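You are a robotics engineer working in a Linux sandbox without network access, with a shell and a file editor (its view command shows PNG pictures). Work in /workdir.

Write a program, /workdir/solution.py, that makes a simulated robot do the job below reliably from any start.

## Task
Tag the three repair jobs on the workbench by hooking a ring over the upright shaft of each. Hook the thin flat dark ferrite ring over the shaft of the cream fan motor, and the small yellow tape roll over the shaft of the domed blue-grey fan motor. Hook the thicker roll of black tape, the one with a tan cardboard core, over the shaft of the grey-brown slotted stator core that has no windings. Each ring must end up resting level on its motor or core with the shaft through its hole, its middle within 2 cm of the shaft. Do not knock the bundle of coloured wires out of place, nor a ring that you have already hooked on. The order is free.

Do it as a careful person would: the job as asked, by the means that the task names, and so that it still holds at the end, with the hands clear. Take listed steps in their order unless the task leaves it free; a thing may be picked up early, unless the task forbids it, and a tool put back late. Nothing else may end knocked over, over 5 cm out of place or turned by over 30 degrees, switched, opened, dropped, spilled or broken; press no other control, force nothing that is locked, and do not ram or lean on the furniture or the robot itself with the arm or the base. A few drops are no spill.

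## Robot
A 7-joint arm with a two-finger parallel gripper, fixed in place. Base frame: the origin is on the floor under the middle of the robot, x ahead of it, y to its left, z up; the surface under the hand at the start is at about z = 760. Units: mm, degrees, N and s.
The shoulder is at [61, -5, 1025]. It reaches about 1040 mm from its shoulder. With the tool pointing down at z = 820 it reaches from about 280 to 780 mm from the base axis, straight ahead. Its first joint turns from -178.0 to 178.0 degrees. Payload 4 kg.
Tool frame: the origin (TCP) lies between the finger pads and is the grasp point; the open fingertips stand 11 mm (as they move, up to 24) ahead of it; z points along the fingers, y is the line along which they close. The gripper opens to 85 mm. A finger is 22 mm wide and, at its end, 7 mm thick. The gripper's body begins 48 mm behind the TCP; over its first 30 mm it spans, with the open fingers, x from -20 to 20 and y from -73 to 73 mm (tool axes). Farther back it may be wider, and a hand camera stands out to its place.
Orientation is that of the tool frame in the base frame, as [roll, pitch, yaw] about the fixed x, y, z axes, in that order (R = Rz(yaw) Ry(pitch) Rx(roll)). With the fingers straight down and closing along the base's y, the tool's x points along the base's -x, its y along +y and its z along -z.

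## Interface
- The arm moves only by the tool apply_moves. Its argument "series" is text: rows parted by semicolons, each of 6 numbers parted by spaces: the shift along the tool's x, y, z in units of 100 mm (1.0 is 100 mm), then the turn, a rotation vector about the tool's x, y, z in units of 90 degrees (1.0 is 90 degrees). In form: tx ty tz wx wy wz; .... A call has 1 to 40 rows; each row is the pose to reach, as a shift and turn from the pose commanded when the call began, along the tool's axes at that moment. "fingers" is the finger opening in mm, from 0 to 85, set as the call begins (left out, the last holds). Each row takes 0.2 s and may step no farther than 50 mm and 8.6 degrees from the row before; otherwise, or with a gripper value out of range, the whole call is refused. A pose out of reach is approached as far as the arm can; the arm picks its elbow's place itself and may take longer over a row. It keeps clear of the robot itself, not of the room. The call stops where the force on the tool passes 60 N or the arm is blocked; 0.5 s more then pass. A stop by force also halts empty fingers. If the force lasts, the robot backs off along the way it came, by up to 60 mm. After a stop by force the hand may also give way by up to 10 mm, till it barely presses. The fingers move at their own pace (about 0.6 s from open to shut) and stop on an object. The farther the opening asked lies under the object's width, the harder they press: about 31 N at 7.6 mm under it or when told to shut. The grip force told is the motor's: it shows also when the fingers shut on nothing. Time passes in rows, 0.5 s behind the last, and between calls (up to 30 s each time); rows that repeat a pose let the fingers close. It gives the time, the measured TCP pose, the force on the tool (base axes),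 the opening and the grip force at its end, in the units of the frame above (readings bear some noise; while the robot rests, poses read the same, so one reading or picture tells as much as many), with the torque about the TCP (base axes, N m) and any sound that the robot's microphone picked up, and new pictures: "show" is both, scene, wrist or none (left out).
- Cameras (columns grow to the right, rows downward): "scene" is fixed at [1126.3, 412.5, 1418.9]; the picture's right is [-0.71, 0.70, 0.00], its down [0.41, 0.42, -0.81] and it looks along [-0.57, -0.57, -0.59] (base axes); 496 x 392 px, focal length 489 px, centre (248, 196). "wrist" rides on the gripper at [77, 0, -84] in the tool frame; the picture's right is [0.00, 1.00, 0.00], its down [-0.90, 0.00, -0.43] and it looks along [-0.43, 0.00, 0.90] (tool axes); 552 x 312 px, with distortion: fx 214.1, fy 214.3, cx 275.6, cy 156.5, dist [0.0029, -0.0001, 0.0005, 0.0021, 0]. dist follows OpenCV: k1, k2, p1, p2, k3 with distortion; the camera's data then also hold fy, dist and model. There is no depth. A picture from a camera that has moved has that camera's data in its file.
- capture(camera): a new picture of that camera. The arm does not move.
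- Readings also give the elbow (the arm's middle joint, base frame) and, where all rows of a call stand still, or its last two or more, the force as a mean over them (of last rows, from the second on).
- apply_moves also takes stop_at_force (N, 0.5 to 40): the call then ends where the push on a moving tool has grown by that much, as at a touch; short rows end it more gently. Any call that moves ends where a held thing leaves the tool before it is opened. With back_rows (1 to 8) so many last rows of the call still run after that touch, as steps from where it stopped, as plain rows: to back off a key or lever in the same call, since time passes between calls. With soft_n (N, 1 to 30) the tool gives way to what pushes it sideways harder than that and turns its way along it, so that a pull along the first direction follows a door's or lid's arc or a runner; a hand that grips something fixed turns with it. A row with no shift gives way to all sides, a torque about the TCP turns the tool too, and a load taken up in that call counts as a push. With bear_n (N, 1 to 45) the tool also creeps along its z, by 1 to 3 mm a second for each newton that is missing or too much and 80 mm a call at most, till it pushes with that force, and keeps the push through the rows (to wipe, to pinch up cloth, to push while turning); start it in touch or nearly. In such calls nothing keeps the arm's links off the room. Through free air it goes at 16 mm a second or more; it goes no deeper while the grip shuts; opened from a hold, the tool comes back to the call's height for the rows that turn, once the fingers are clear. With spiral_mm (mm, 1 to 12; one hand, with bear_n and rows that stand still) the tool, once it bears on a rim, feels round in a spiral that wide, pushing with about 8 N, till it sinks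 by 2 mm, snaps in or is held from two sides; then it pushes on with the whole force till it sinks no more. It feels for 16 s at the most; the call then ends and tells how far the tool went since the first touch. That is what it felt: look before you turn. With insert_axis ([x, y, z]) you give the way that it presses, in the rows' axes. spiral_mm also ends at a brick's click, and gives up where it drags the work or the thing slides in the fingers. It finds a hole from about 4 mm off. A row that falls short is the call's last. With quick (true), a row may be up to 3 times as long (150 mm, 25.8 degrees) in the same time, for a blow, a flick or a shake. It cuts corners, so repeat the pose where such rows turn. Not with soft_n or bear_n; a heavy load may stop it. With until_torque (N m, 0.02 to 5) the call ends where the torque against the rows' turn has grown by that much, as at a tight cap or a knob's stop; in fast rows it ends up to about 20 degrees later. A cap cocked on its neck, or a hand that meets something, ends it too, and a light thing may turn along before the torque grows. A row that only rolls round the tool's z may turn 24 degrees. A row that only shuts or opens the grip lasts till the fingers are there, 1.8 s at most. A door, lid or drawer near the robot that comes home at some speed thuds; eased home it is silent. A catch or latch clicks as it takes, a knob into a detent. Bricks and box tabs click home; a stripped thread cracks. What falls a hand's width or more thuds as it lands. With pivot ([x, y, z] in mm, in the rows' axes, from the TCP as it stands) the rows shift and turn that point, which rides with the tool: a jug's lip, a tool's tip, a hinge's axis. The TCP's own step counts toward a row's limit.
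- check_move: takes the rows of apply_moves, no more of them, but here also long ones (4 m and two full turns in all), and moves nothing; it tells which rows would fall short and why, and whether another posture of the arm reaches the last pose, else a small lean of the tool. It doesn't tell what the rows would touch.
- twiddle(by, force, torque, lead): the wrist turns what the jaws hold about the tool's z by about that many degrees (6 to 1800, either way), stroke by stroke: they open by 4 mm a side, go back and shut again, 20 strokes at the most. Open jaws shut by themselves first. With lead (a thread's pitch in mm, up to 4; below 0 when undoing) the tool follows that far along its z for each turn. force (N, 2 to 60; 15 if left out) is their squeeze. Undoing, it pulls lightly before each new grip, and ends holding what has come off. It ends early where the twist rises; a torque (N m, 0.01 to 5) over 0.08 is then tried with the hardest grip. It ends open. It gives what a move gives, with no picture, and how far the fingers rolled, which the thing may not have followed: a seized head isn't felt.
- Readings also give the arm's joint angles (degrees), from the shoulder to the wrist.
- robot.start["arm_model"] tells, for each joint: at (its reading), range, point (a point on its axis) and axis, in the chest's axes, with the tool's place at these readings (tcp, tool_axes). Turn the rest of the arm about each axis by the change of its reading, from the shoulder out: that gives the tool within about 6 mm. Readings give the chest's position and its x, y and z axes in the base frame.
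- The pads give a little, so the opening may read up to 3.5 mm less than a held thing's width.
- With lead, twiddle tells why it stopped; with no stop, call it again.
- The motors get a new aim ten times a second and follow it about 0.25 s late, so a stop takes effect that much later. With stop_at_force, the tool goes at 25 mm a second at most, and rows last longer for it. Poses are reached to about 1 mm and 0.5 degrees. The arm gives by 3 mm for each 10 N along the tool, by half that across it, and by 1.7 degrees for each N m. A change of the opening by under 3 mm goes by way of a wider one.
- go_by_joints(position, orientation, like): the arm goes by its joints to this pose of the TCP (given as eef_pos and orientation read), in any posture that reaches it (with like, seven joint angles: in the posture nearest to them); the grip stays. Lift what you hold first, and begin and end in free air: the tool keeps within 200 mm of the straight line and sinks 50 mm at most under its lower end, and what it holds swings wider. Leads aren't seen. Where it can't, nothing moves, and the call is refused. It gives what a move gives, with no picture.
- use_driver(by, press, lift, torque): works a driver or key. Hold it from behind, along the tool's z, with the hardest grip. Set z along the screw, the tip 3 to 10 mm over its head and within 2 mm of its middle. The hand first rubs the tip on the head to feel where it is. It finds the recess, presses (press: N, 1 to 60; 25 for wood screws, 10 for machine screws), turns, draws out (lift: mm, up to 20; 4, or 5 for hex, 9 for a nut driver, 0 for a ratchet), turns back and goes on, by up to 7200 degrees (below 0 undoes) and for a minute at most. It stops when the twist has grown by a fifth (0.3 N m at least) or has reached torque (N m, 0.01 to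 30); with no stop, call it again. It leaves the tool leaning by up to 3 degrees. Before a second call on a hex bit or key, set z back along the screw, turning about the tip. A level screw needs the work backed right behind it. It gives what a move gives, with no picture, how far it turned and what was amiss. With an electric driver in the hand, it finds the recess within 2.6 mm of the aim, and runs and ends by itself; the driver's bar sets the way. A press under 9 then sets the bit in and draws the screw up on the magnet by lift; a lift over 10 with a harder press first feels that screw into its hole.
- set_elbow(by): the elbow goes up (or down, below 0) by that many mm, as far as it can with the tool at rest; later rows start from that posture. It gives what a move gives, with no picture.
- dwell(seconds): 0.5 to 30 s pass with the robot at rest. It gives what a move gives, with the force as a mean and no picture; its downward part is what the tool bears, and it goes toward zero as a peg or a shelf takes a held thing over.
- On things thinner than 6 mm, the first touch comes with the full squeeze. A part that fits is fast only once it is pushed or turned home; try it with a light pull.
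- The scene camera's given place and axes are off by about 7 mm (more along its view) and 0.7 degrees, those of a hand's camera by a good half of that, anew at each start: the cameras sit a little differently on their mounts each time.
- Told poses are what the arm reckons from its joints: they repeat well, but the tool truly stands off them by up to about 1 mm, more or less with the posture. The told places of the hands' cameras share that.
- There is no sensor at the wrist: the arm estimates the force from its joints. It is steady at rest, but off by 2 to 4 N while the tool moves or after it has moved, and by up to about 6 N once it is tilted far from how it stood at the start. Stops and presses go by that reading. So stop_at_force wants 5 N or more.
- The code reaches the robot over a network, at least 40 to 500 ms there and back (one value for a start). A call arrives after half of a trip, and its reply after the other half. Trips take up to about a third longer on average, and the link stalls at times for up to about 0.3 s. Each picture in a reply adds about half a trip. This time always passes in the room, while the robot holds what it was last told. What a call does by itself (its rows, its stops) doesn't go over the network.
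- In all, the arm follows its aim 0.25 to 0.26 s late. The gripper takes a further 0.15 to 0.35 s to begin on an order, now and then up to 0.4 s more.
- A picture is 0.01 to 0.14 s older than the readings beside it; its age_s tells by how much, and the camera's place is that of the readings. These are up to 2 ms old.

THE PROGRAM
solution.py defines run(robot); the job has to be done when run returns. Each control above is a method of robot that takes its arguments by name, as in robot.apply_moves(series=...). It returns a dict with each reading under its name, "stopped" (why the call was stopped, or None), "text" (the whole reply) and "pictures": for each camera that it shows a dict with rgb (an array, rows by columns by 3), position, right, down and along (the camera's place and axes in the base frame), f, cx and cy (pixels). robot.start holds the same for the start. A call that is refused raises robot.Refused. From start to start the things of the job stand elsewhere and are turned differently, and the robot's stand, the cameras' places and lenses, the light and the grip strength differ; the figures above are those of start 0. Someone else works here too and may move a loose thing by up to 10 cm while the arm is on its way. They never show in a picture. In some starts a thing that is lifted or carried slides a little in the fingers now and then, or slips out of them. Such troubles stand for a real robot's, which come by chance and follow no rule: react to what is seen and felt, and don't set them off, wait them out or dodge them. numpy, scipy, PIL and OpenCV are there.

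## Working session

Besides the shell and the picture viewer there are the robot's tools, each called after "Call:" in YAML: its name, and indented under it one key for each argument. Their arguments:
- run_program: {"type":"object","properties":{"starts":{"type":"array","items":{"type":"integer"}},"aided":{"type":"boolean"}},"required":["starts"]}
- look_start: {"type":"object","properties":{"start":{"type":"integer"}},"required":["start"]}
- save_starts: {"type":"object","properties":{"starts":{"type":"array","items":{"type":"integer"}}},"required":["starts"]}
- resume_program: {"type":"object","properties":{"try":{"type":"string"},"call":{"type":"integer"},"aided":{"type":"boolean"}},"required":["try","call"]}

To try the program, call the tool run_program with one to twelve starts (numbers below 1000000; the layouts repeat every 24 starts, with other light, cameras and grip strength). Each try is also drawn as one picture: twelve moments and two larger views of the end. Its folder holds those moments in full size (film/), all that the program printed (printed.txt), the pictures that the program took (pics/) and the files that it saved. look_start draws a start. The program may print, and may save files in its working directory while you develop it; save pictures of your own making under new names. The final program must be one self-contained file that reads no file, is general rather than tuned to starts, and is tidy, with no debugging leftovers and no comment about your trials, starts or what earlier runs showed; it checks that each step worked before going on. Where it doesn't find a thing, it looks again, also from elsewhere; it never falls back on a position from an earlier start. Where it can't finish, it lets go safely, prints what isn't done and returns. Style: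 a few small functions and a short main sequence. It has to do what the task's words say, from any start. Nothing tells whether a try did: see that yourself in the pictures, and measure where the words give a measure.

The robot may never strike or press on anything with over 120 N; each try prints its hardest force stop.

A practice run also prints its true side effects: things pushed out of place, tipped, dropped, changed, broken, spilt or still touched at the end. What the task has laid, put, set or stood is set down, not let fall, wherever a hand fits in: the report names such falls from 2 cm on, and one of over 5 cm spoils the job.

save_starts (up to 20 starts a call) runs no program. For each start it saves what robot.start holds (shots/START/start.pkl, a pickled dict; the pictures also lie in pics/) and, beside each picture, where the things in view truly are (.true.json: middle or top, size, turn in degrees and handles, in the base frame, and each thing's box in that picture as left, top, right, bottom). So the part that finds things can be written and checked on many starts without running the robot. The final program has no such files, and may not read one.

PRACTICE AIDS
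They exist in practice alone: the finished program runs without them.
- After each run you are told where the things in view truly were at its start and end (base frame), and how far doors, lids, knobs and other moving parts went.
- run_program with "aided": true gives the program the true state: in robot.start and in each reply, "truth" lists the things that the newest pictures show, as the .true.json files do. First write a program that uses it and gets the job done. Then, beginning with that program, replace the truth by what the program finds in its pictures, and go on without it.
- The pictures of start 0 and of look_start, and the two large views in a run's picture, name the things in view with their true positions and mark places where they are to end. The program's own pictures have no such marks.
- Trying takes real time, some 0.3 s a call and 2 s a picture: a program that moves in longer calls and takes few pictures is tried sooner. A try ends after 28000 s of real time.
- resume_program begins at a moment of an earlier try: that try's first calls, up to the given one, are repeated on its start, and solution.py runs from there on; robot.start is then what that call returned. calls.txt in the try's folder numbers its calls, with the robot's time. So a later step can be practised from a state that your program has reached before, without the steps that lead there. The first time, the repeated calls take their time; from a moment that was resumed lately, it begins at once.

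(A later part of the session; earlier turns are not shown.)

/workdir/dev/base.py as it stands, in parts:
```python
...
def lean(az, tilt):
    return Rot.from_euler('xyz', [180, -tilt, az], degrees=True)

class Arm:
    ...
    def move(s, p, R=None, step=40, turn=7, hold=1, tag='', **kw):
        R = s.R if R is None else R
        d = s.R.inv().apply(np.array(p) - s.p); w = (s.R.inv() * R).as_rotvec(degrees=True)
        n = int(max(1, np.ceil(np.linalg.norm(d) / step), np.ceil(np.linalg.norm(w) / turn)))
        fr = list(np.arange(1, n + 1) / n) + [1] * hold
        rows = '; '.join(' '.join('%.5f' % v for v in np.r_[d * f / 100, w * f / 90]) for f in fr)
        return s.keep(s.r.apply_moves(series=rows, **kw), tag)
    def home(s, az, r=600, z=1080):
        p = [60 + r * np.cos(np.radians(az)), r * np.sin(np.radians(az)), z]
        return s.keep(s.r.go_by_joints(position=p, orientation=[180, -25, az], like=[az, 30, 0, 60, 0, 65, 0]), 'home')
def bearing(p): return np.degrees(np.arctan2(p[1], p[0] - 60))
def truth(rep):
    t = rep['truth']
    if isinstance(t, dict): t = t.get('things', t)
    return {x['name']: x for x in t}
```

View /workdir/v/a.png

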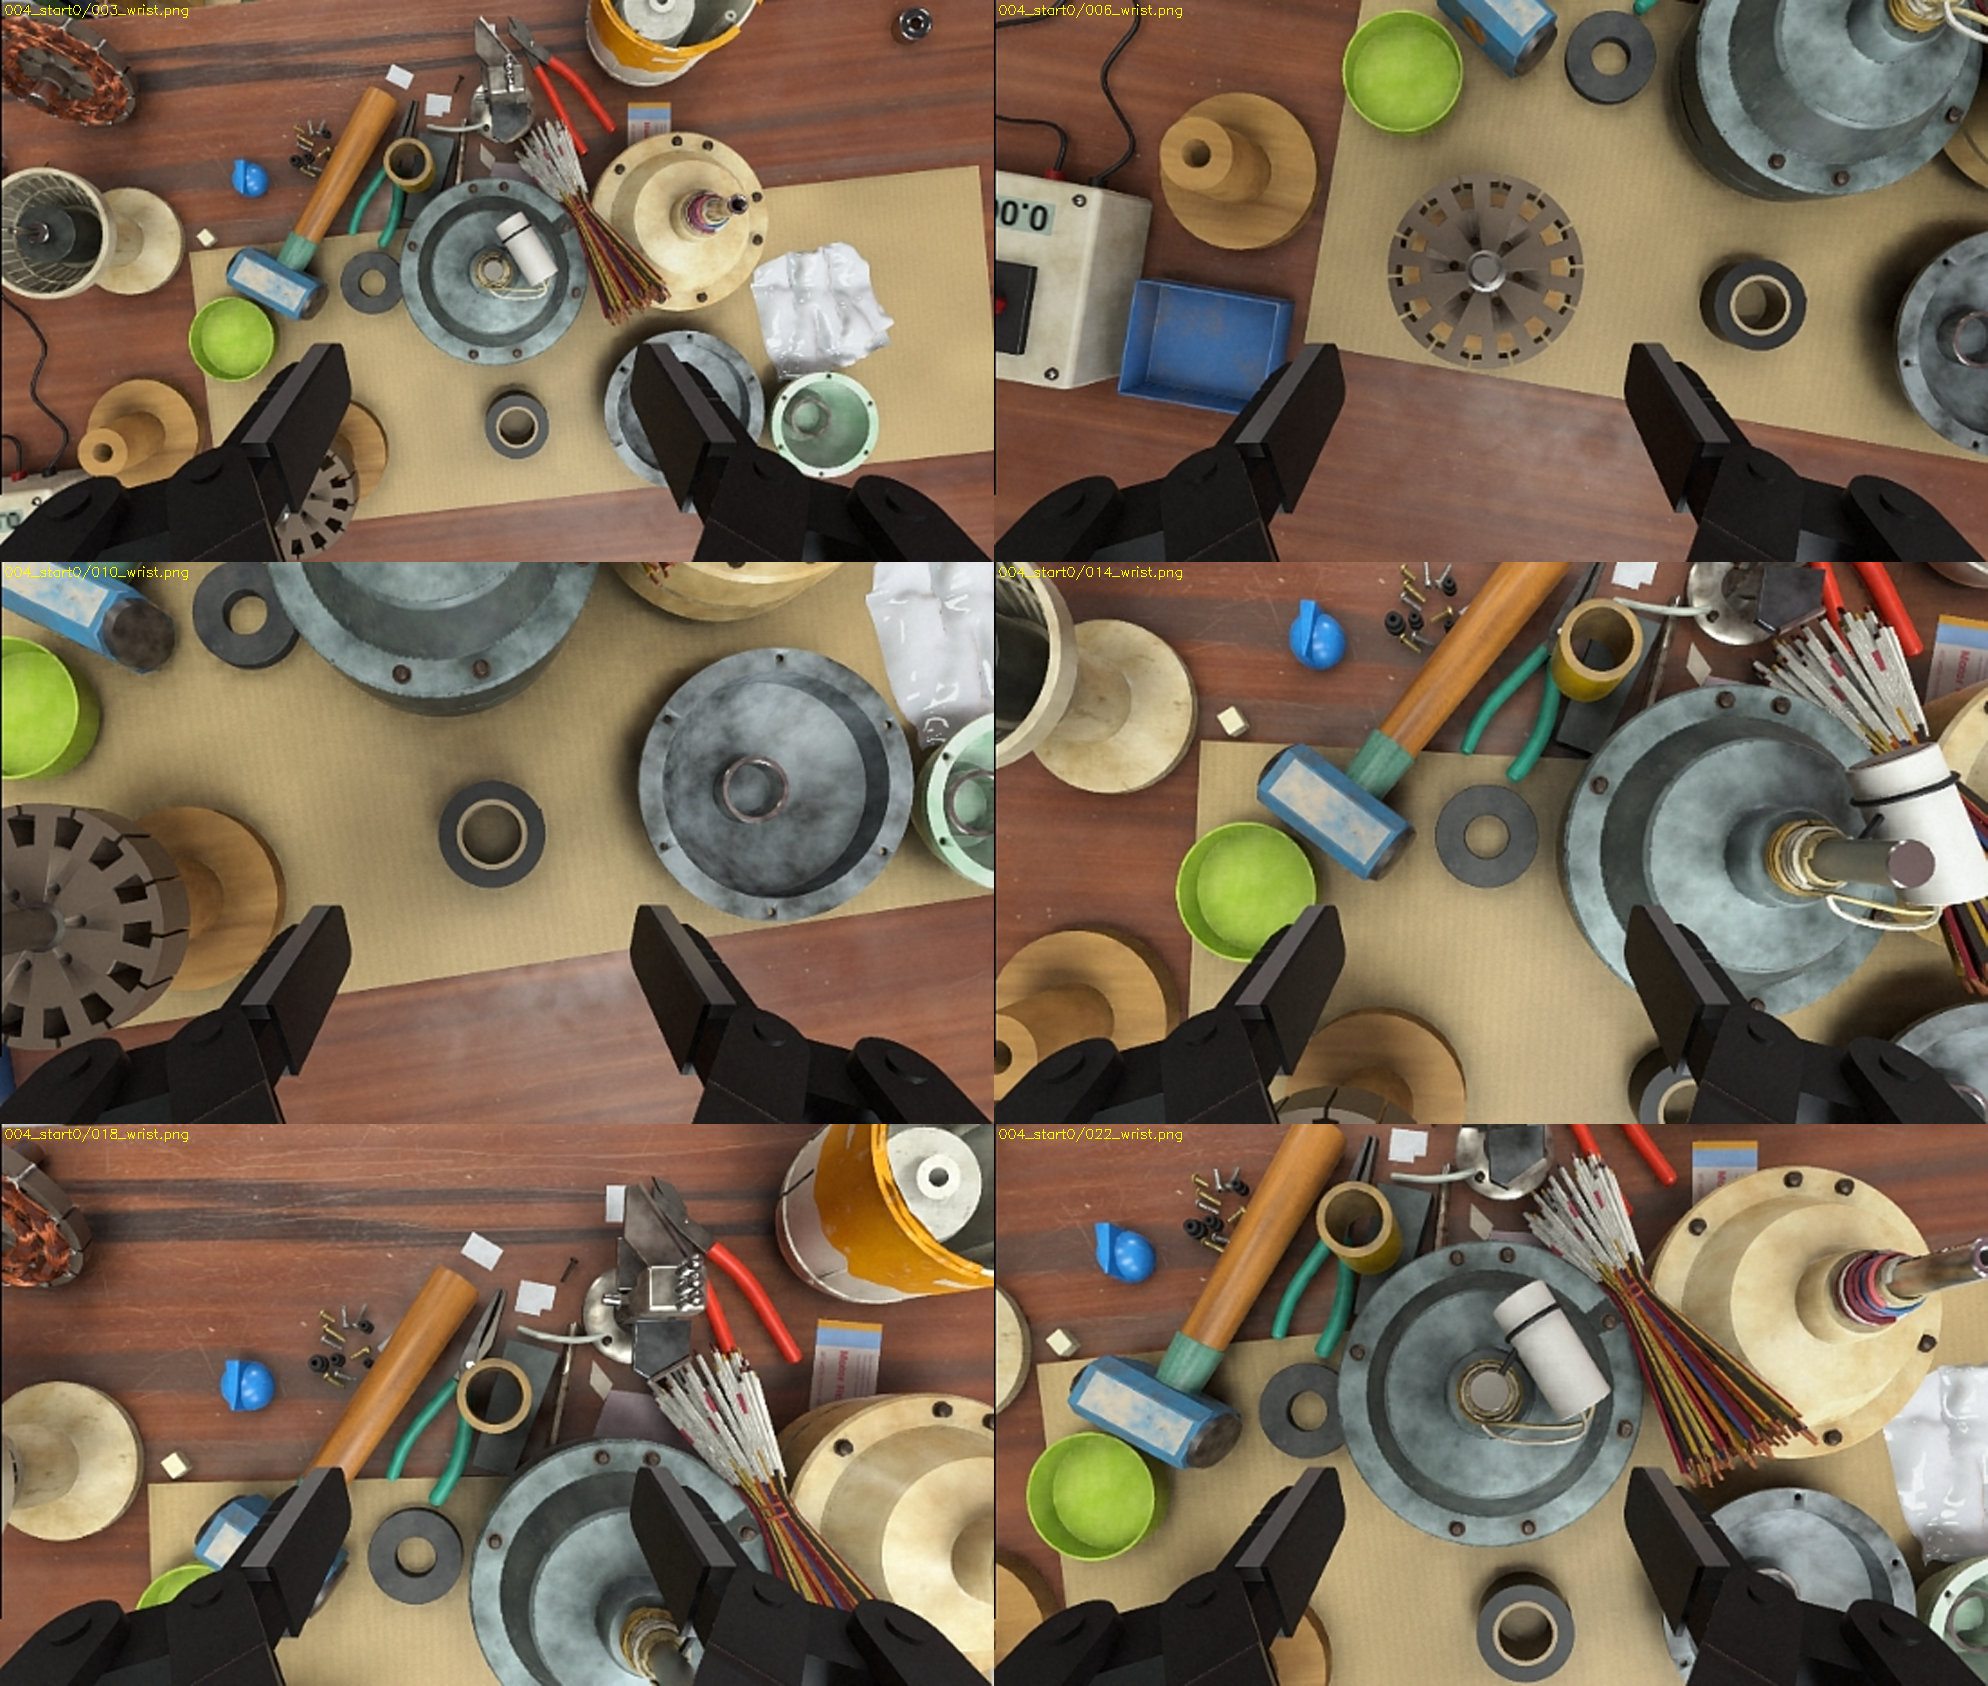

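View /workdir/v/b.png

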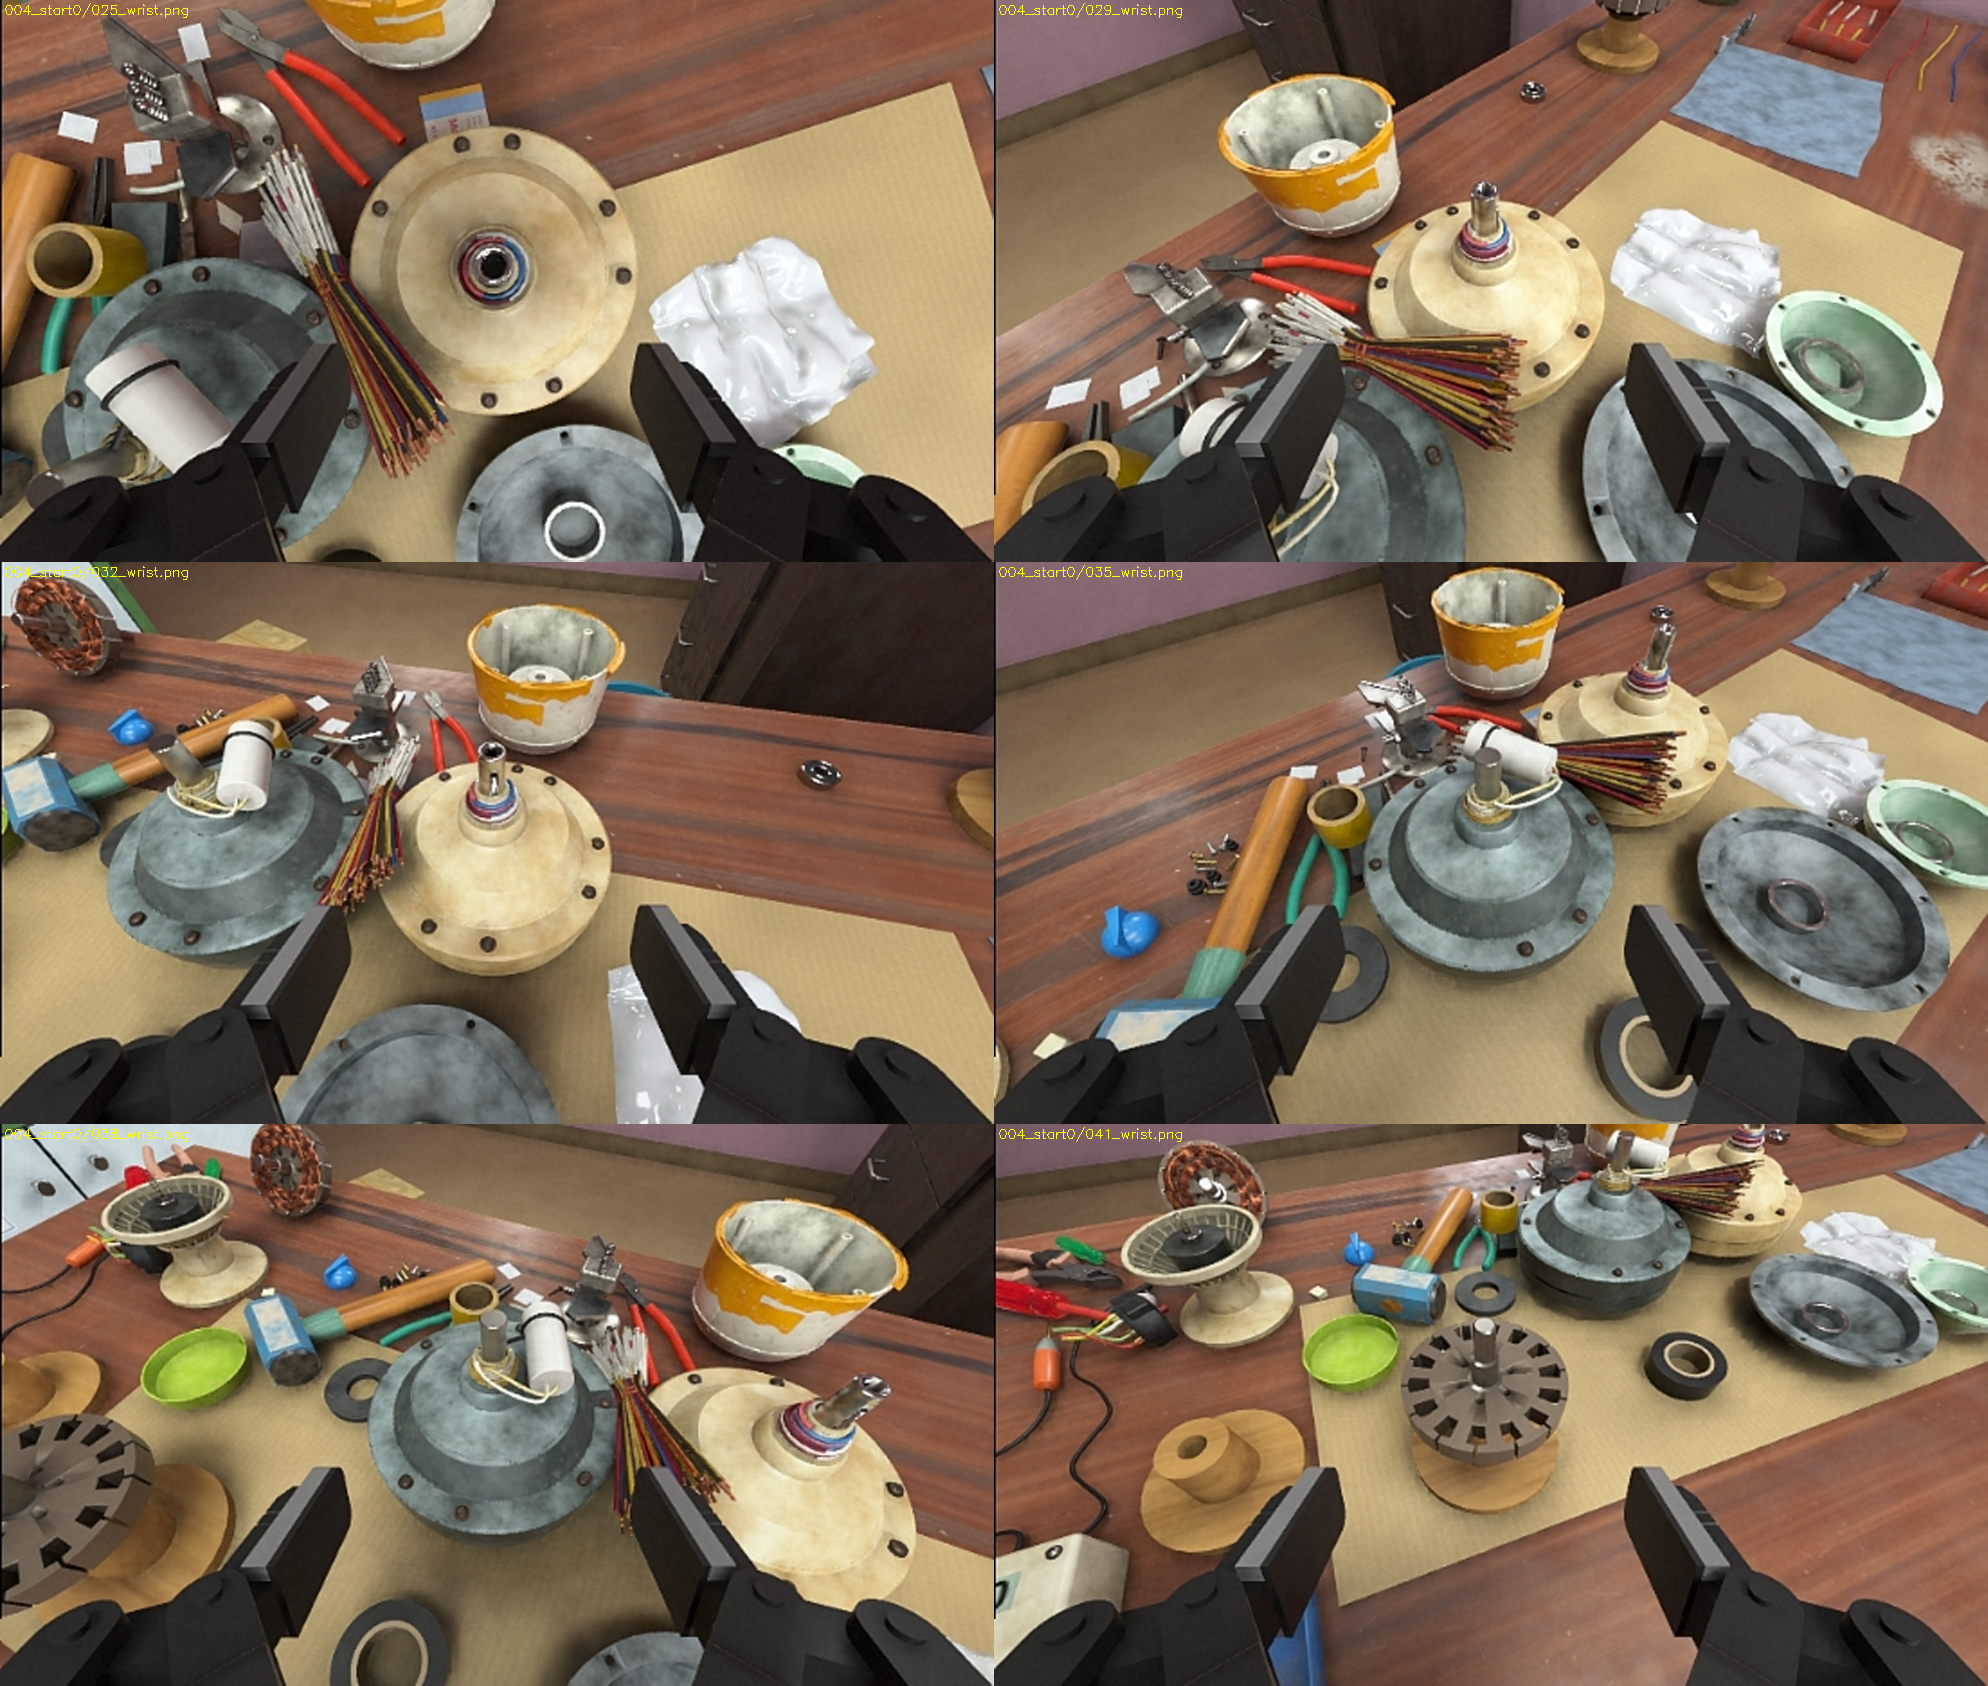

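```bash
cd /workdir; cat > dev/cal.py <<'E'
import pickle,numpy as np,cv2,itertools,time
from scipy.optimize import least_squares
from scipy.spatial.transform import Rotation as Rot
def cam(pic,c=np.zeros(6)):
    R=np.array([pic['right'],pic['down'],pic['along']]).T
    return np.array(pic['position'])+R@c[:3], R@Rot.from_rotvec(c[3:],degrees=True).as_matrix()
def K(p): return np.array([[p['f'],0,p['cx']],[0,p.get('fy',p['f']),p['cy']],[0,0,1]])
def norm(p,uv):
    n=cv2.undistortPoints(np.array(uv,float).reshape(-1,1,2)+0.5,K(p),np.array(p.get('dist',[0]*5),float)).reshape(-1,2)
    return np.c_[n,np.ones(len(n))]
def proj(p,X,c=np.zeros(6)):
    o,R=cam(p,c); q=(np.reshape(X,(-1,3))-o)@R
    return cv2.projectPoints(q,np.zeros(3),np.zeros(3),K(p),np.array(p.get('dist',[0]*5),float))[0].reshape(np.shape(X)[:-1]+(2,))-0.5
def matches(pics):
    sift=cv2.SIFT_create(contrastThreshold=0.02)
    F=[]
    for p in pics:
        k,d=sift.detectAndCompute(cv2.cvtColor(p['rgb'],cv2.COLOR_RGB2GRAY),None)
        F.append((norm(p,[x.pt for x in k]),d))
    M=[]
    for i,j in itertools.combinations(range(len(pics)),2):
        if np.linalg.norm(pics[i]['position']-pics[j]['position'])<40: continue
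        m=[(a.queryIdx,a.trainIdx) for a,b in cv2.BFMatcher().knnMatch(F[i][1],F[j][1],k=2) if a.distance<0.7*b.distance]
        if m:
            m=np.array(m); a,b=F[i][0][m[:,0]],F[j][0][m[:,1]]
            ok=np.linalg.norm(a-b,axis=1)>0.03
            M.append((i,j,a[ok],b[ok]))
    return M
def epi(c,pics,M):
    C=[cam(p,c) for p in pics]; r=[]
    for i,j,a,b in M:
        t=C[j][0]-C[i][0]; t/=np.linalg.norm(t); A=a@C[i][1].T; B=b@C[j][1].T
        ta,tb=np.cross(t,A),np.cross(t,B)
        r.append(214*(ta*B).sum(1)/np.sqrt(((ta@C[j][1])[:,:2]**2).sum(1)+((tb@C[i][1])[:,:2]**2).sum(1)))
    return np.concatenate(r)
def calib(pics):
    M=matches(pics)
    s=least_squares(lambda c:np.r_[epi(c,pics,M),c[:3]/8,c[3:]/0.8],np.zeros(6),loss='cauchy',f_scale=0.5)
    r=epi(s.x,pics,M); print(len(r),np.median(abs(r)),np.median(abs(epi(np.zeros(6),pics,M))),np.round(s.x,2), np.sqrt(np.diag(np.linalg.inv(s.jac.T@s.jac))).round(2)*.4)
    return s.x
if __name__=='__main__':
    L=pickle.load(open('runs/004_start0/log.pkl','rb'))
    pics=[l['pictures']['wrist'] for l in L]
    t=time.time();c=calib(pics);print(time.time()-t); np.save('dev/c004.npy',c)
    calib(pics[:13]); calib(pics[::2]); calib(pics[1::2])
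E
python3 dev/cal.py
```

```text
4466 0.8715418901970837 1.405282515290252 [ 1.14  1.08  4.35 -0.32  0.22  0.07] [0.112 0.12  0.092 0.016 0.016 0.008]
6.61724853515625
2557 0.38605111078770377 0.5802853292958805 [ 1.78  0.82  1.14 -0.34  0.22  0.1 ] [0.404 0.336 2.696 0.02  0.02  0.02 ]
1040 2.165613540433484 2.5768947092448085 [ 1.25  1.33  4.25 -0.27  0.26  0.08] [0.6   0.308 0.548 0.036 0.028 0.032]
953 1.3834922111776302 1.6366083728292196 [ 1.74  1.05  4.87 -0.35  0.25  0.09] [0.652 0.264 0.532 0.044 0.04  0.032]
```

```bash
cd /workdir; cat > dev/rz.py <<'E'
import sys; sys.path.insert(0,'dev')
from cal import *
from scipy import ndimage as ni
L=pickle.load(open('runs/004_start0/log.pkl','rb'))
pics=[l['pictures']['wrist'] for l in L]; c=np.load('dev/c004.npy')
def fastproj(p,X):
    o,R=cam(p,c); q=(X-o)@R; x,y=q[...,0]/q[...,2],q[...,1]/q[...,2]
    k1,k2,p1,p2,_=p['dist']; r2=x*x+y*y; g=1+k1*r2+k2*r2*r2
    return (p['f']*(x*g+2*p1*x*y+p2*(r2+2*x*x))+p['cx']-.5).astype('f4'),(p['fy']*(y*g+p1*(r2+2*y*y)+2*p2*x*y)+p['cy']-.5).astype('f4')
out=[]
for n,ax,rm,z0,z1 in [('cream',(828,-247),90,790,910),('grey',(802,-81),90,790,910),('stator',(640,100),60,790,910),('ferr',(805,40.4),40,750,810),('yel',(910,-14),40,760,820),('tape',(650,-87),40,750,810)]:
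    rs=np.arange(0,rm,.25); zs=np.arange(z0,z1,.5); th=np.linspace(0,2*np.pi,72,endpoint=False)
    S=np.zeros((len(zs),len(rs)))
    for p in pics:
        u,v=fastproj(p,np.array([*ax,z0+40.]))
        if not(60<u<490 and 30<v<220): continue
        g=np.log(p['rgb'].astype('f4')+15)
        for k,z in enumerate(zs):
            X=np.stack([ax[0]+rs*np.cos(th)[:,None],ax[1]+rs*np.sin(th)[:,None],np.full((72,len(rs)),z)],-1)
            im=cv2.remap(g,*fastproj(p,X),cv2.INTER_LINEAR)
            S[k]+=np.sqrt(np.linalg.norm(np.gradient(im,axis=1),axis=2)).mean(0)**2
    pk=np.argwhere((S==ni.maximum_filter(S,(15,9)))); pk=sorted(pk,key=lambda a:-S[tuple(a)])[:10]
    print(n,[(float(rs[b]),float(zs[a]),round(float(S[a,b]),2)) for a,b in pk])
    im=cv2.resize((S/S.max()*255).astype('u1')[::-1],None,fx=1.5,fy=3); im=cv2.cvtColor(im,cv2.COLOR_GRAY2BGR)
    for z in range(z0+10,z1,10): cv2.putText(im,str(z),(im.shape[1]-30,int((z1-z)*6)),0,.4,(0,255,255))
    for r in range(0,rm,10): cv2.putText(im,'|'+str(r),(int(r*6)-1,10),0,.4,(0,255,255))
    out.append(cv2.copyMakeBorder(im,0,720-im.shape[0],0,4,0))
cv2.imwrite('v/a.png',np.hstack(out[:3]))
E
python3 dev/rz.py; P=runs/004_start0/pics; python3 -c "
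import cv2,numpy as np
P='/workdir/runs/004_start0/pics/'
c=[('029',232,90),('032',232,90),('035',240,90),('038',250,90),('022',255,85),('041',232,95),('014',420,120),('045',232,95)]
ims=[cv2.resize(cv2.imread(P+n+'_wrist.png')[y:y+90,x:x+90],None,fx=5,fy=5,interpolation=cv2.INTER_CUBIC) for n,x,y in c]
cv2.imwrite('/workdir/v/b.png',np.vstack([np.hstack(ims[:4]),np.hstack(ims[4:])]))"
```

```text
cream [(0.0, 895.5, 2.24), (3.0, 897.5, 1.5), (4.5, 899.0, 1.29), (14.0, 862.5, 1.02), (13.5, 868.0, 0.92), (8.0, 889.5, 0.9), (0.25, 902.0, 0.87), (9.75, 871.0, 0.87), (10.75, 857.0, 0.87), (7.5, 898.5, 0.85)]
grey [(0.0, 906.0, 1.76), (11.75, 868.5, 0.9), (7.25, 896.0, 0.85), (9.25, 904.5, 0.79), (9.75, 898.5, 0.77), (12.25, 857.5, 0.75), (8.25, 872.5, 0.71), (8.5, 866.0, 0.63), (6.75, 906.5, 0.63), (82.5, 816.5, 0.59)]
stator [(5.5, 891.5, 0.58), (8.5, 888.5, 0.49), (8.25, 894.0, 0.47), (5.0, 907.5, 0.46), (7.75, 905.5, 0.45), (9.5, 852.5, 0.43), (1.25, 886.0, 0.4), (8.5, 869.0, 0.4), (0.0, 887.0, 0.4), (6.25, 881.5, 0.38)]
ferr [(13.25, 771.5, 0.74), (31.0, 771.5, 0.53), (0.0, 791.5, 0.34), (11.25, 809.5, 0.33), (12.25, 795.0, 0.3), (0.0, 783.0, 0.27), (26.5, 807.0, 0.27), (5.75, 780.5, 0.27), (27.0, 802.0, 0.27), (14.5, 750.5, 0.26)]
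yel [(16.25, 805.0, 1.91), (21.5, 804.0, 1.31), (16.25, 792.0, 0.72), (18.0, 771.0, 0.69), (23.0, 779.0, 0.64), (0.0, 818.5, 0.57), (0.0, 768.5, 0.55), (7.25, 784.5, 0.52), (0.0, 773.5, 0.51), (8.75, 788.0, 0.51)]
tape [(0.0, 805.0, 0.68), (18.75, 780.0, 0.61), (16.5, 782.5, 0.6), (18.75, 784.5, 0.59), (20.75, 782.5, 0.53), (16.0, 788.5, 0.49), (15.0, 802.0, 0.41), (30.25, 782.5, 0.36), (0.0, 750.0, 0.35), (17.5, 763.5, 0.34)]
```

View /workdir/v/a.png

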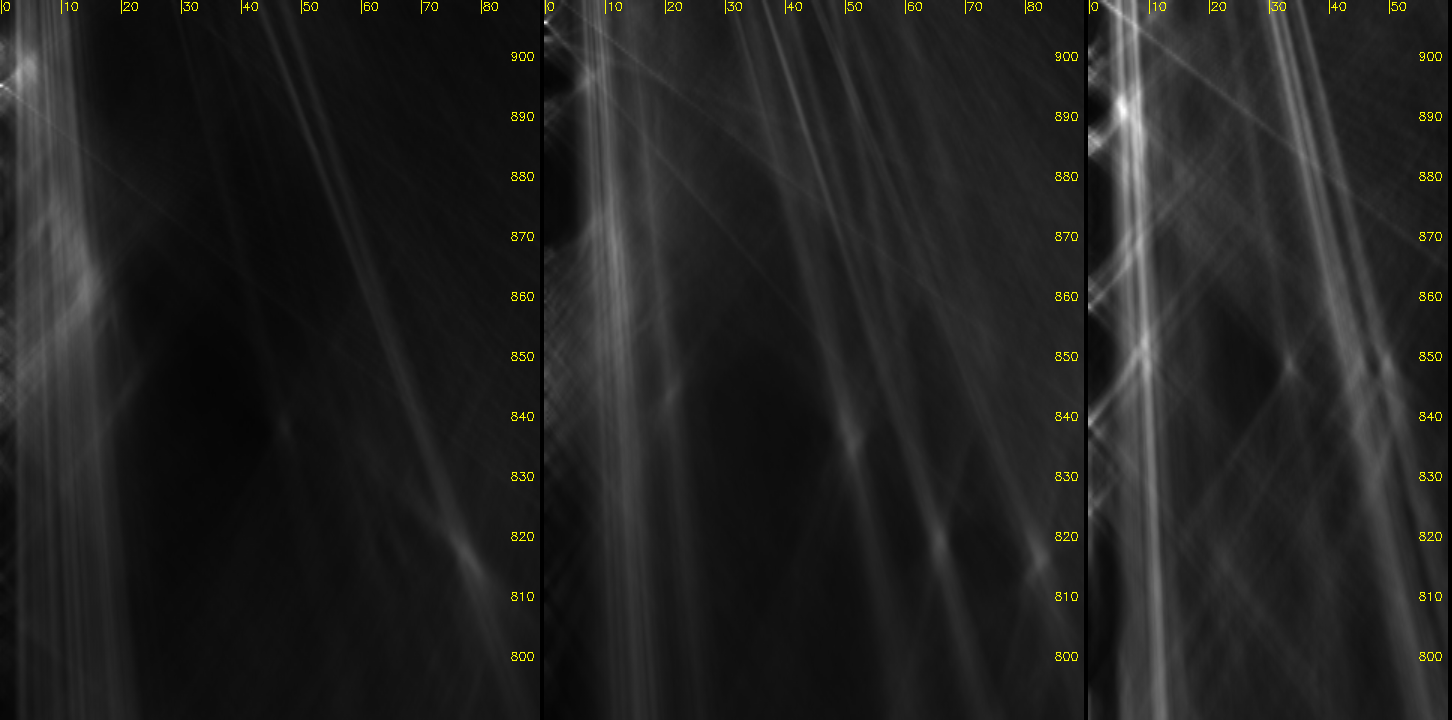

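View /workdir/v/b.png

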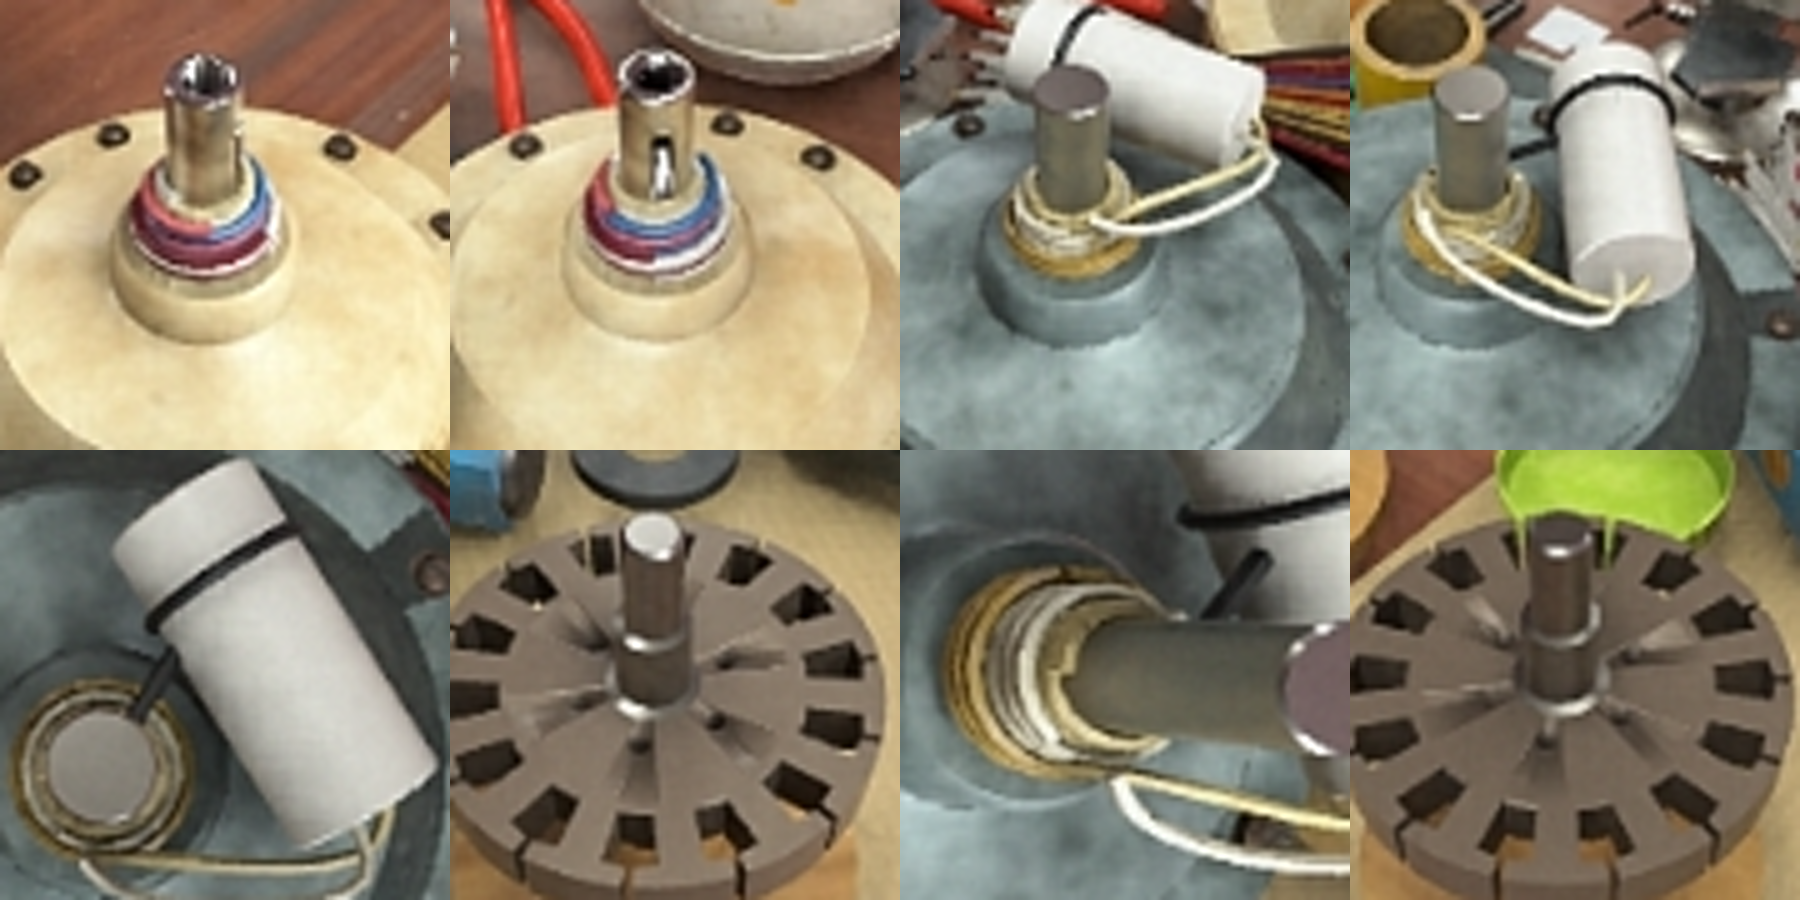

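```bash
cd /workdir; cat >> dev/base.py <<'E'
def tip(w): return 11 + np.sqrt(57.15**2 - (w/2 - 5)**2) - 43.1
def U(az): return np.array([np.cos(np.radians(az)), np.sin(np.radians(az)), 0])
def grip_pose(c, zlow, s, w, az, tilt):
    R = lean(az, tilt)
    corner = np.array([c[0], c[1], zlow]) - s * U(az)
    return corner - R.apply([-11, 0, tip(w)]), R
def show(a, *names):
    T = truth(a.last)
    for n in names:
        if n in T: print('   TRUE', {k: v for k, v in T[n].items() if k != 'box'})
def stereo(a, name, c, z, az, tilt=25, b=35):
    R = lean(az, tilt); cam = R.apply([77, 0, -84])
    for d in ([0,0],[0,b],[0,-b],[-b,0],[-b/2,b/2]):
        o = d[0]*U(az) + d[1]*U(az+90)
        a.move([c[0]-cam[0]+o[0], c[1]-cam[1]+o[1], z], R, show='wrist', tag='st '+name, fingers=85)
E
cat dev/base.py > solution.py; cat >> solution.py <<'E'
def job(a, T, ring, post, w, zlow, s, az, tilt, paz, off, seat):
    c = np.array(T[ring]['centre']); g = np.array(T[post]['centre']); bottom = T[ring]['foot_top_z'][0]
    p, R = grip_pose(c, zlow, s, w, az, tilt)
    a.move([a.p[0], a.p[1], 950])
    pre = p + R.apply([0,0,-60])
    a.move([pre[0], pre[1], 950], R, fingers=w+10)
    a.move(pre, R, show='both', tag='pre '+ring)
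    a.move(p + R.apply([0,0,-3]), R, step=10, stop_at_force=8, tag='down')
    a.move(p, R, show='both', tag='at', stop_at_force=8); show(a, ring)
    a.move(a.p, a.R, hold=4, fingers=w-12, show='both', tag='shut'); show(a, ring)
    held = a.R.inv().apply(np.array([c[0], c[1], bottom]) - a.p)
    a.move(pre, R, step=15, show='wrist', tag='lift'); show(a, ring)
    a.move([pre[0], pre[1], 960], R)
    R = lean(paz, tilt)
    at = lambda z: np.array([g[0]+off[0], g[1]+off[1], z]) - R.apply(held)
    a.move(at(925), R, show='wrist', tag='over'); show(a, ring)
    a.move(at(905), R, show='both', tag='over'); show(a, ring)
    a.move(at(seat-4), R, step=3, stop_at_force=6, show='both', tag='seat'); show(a, ring, 'grey motor shaft')
    print('bottom at', a.p + a.R.apply(held))
    a.move(a.p, a.R, hold=3, fingers=w+10, show='both', tag='open'); show(a, ring)
    a.move(a.p + R.apply([0,0,-50]), R, step=15, show='both', tag='away'); show(a, ring)
def run(robot):
    a = Arm(robot)
    T = truth(robot.start)
    g = np.array(T['grey fan motor']['centre'])
    a.home(bearing(g))
    for n, z in (('grey fan motor', 950), ('yellow tape roll', 930), ('ferrite ring', 930)):
        c = T[n]['centre']; stereo(a, n, c, z, bearing(c))
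    job(a, T, 'insulating tape', 'bare stator core', 62, 766, 8, 0, 10, 10, (0, 0), 848)
    job(a, T, 'yellow tape roll', 'grey fan motor', 43, 788, 7, 0, 30, -55, (-2.1, 4), 855)
    job(a, T, 'ferrite ring', 'cream fan motor', 63, 764, 6, -58, 22, -18, (0, 0), 855)
E
```

```text
(no output)
```

Call:
run_program:
  starts: [0]
  aided: true

```text
start 0: the program ran to its end; ended at 104 s after 55 calls; force stops 0; side effects: none; picture: runs/005_start0/film.png
truly, at the start (base frame, mm): ferrite ring middle [805.0, 40.0, 767.0], turned 90.0 degrees; cream fan motor middle [828.0, -247.0, 809.0], turned 90.0 degrees; yellow tape roll middle [910.0, -14.0, 788.0], turned 90.0 degrees; grey fan motor middle [802.0, -81.0, 809.0], turned 90.0 degrees; insulating tape middle [650.0, -87.0, 773.0], turned 18.0 degrees; bare stator core middle [640.0, 100.0, 830.0], turned 90.0 degrees; lead wire bundle middle [848.0, -162.0, 816.0], turned 18.0 degrees; grey motor cover middle [653.0, -245.0, 778.0], turned 90.0 degrees
truly, at the end (base frame, mm): ferrite ring middle [828.0, -247.0, 869.0], turned 134.0 degrees; cream fan motor middle [828.0, -247.0, 809.0], turned 90.0 degrees; yellow tape roll middle [800.0, -78.0, 871.0], turned 35.0 degrees; grey fan motor middle [802.0, -81.0, 809.0], turned 90.0 degrees; insulating tape middle [639.0, 100.0, 857.0], turned 25.0 degrees; bare stator core middle [640.0, 100.0, 830.0], turned 90.0 degrees; lead wire bundle middle [848.0, -162.0, 816.0], turned 18.0 degrees; cream motor shaft middle [828.0, -247.0, 868.0], turned to -0.5 degrees (shut 0.0, open 360.0); grey motor shaft middle [810.0, -96.0, 870.0], turned to 0.3 degrees (shut 0.0, open 360.0); trade card middle [913.0, -252.0, 760.0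], turned 174.0 degrees; cardboard sheet middle [711.0, -177.0, 762.0], turned 90.0 degrees; grey motor cover middle [653.0, -245.0, 778.0], turned 90.0 degrees; insulating film offcut middle [880.0, -111.0, 760.0], turned 90.0 degrees; white polybag middle [728.0, -401.0, 770.0], its own corners [[789.0, -434.0, 763.0], [774.0, -334.0, 773.0], [659.0, -350.0, 773.0], [686.0, -471.0, 769.0]], 80% lying open; red wire stripper handle middle [970.0, -159.0, 764.0], turned to 0.0 degrees (shut 10.0, open -14.0); red wire stripper middle [991.0, -170.0, 765.0], turned 38.0 degrees
truly, parts that move: grey motor shaft turns from 0 (shut) to 360 (open) degrees: 0.1 at the start, 0.1 to 0.6 on the way, 0.3 at the end; cream motor shaft turns from 0 (shut) to 360 (open) degrees: -0 at the start, -0.5 to -0 on the way, -0.5 at the end; green long-nose pliers handle turns from 2 (shut) to -22 (open) degrees: -0 at the start, -0 to -0 on the way, -0 at the end; paper press lever turns from 0 (shut) to 31 (open) degrees: -0 at the start, -0 to -0 on the way, -0 at the end; test board switch turns from 0 (shut) to 44 (open) degrees: -0 at the start, -0 to -0 on the way, -0 at the end; red wire stripper handle turns from 10 (shut) to -14 (open) degrees: 0 at the start, 0 to 0 on the way, 0 at the end
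ilt': 0, 'foot_top_z': [763.0, 771.0]}
shut [803.4  42.5 786.1] [-180.0, -21.6, -58.0] F [-0.7, 0.8, -0.8] w 62.9 30.5 None q [15.4, 70.4, 14.8, 37.1, 6.9, 65.4, -71.8]
   TRUE {'name': 'ferrite ring', 'centre': [805.0, 40.0, 767.0], 'size': [63.0, 63.0, 8.0], 'yaw': 90.0, 'tilt': 0, 'foot_top_z': [763.0, 771.0]}
lift [792.1  61.4 840.5] [179.9, -22.0, -58.1] F [1.0, -1.7, -1.7] w 62.9 30.8 None q [17.6, 65.7, 15.3, 37.7, 7.2, 69.9, -72.2]
   TRUE {'name': 'ferrite ring', 'centre': [793.0, 59.0, 822.0], 'size': [63.0, 63.0, 8.0], 'yaw': 90.0, 'tilt': 0, 'foot_top_z': [817.0, 826.0]}
 [790.5  62.4 960.9] [-180.0, -22.1, -58.0] F [0.2, -1.8, 0.0] w 62.9 31.1 None q [16.0, 63.1, 15.4, 21.1, 6.7, 88.1, -67.7]
over [ 825.7 -246.8  948.2] [179.8, -21.9, -17.9] F [-0.8, 1.2, -2.2] w 62.4 31.3 None q [-18.1, 63.2, -1.3, 23.1, 1.5, 71.8, -0.4]
   TRUE {'name': 'ferrite ring', 'centre': [828.0, -247.0, 929.0], 'size': [63.0, 63.0, 8.0], 'yaw': 133.0, 'tilt': 1, 'foot_top_z': [924.0, 933.0]}
over [ 825.1 -245.1  927.7] [-179.7, -22.1, -18.1] F [0.8, -0.1, -1.8] w 62.4 31.3 None q [-18.3, 62.3, -1.5, 28.8, 1.3, 66.8, -0.5]
   TRUE {'name': 'ferrite ring', 'centre': [827.0, -246.0, 907.0], 'size': [63.0, 63.0, 8.0], 'yaw': 134.0, 'tilt': 3, 'foot_top_z': [901.0, 913.0]}
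seat [ 826.1 -246.5  889.5] [179.7, -22.4, -17.9] F [1.3, -0.6, 1.5] w 62.4 30.4 stopped in row 16: the force on the tool changed by as much as was asked; the commanded pose now lies on the row's line, as far along as the tool got q [-18.1, 63.1, -1.2, 34.1, 1.6, 60.4, -0.7]
   TRUE {'name': 'ferrite ring', 'centre': [828.0, -247.0, 869.0], 'size': [63.0, 63.0, 8.0], 'yaw': 134.0, 'tilt': 3, 'foot_top_z': [863.0, 874.0]}
   TRUE {'name': 'grey motor shaft', 'centre': [810.0, -96.0, 870.0], 'moves': 'turns', 'axis': [0.0, 0.0, 1.0], 'pivot': [802.0, -81.0, 855.0], 'now': 0.3, 'shut_open': [0.0, 360.0]}
bottom at [ 829.20444811 -247.59318871  866.44382208]
open [ 825.4 -246.4  889.2] [180.0, -21.9, -18.0] F [1.1, 0.2, -1.0] w 73.7 0.0 None q [-18.2, 63.5, -1.3, 33.2, 1.4, 61.4, -0.6]
   TRUE {'name': 'ferrite ring', 'centre': [828.0, -247.0, 869.0], 'size': [63.0, 63.0, 8.0], 'yaw': 134.0, 'tilt': 3, 'foot_top_z': [863.0, 875.0]}
away [ 807.1 -240.7  936.1] [-180.0, -22.2, -18.0] F [0.3, 2.4, -2.0] w 73.7 0.1 None q [-18.3, 57.6, -1.4, 37.4, 1.5, 62.8, -0.6]
   TRUE {'name': 'ferrite ring', 'centre': [828.0, -247.0, 869.0], 'size': [63.0, 63.0, 8.0], 'yaw': 134.0, 'tilt': 3, 'foot_top_z': [863.0, 875.0]}
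```

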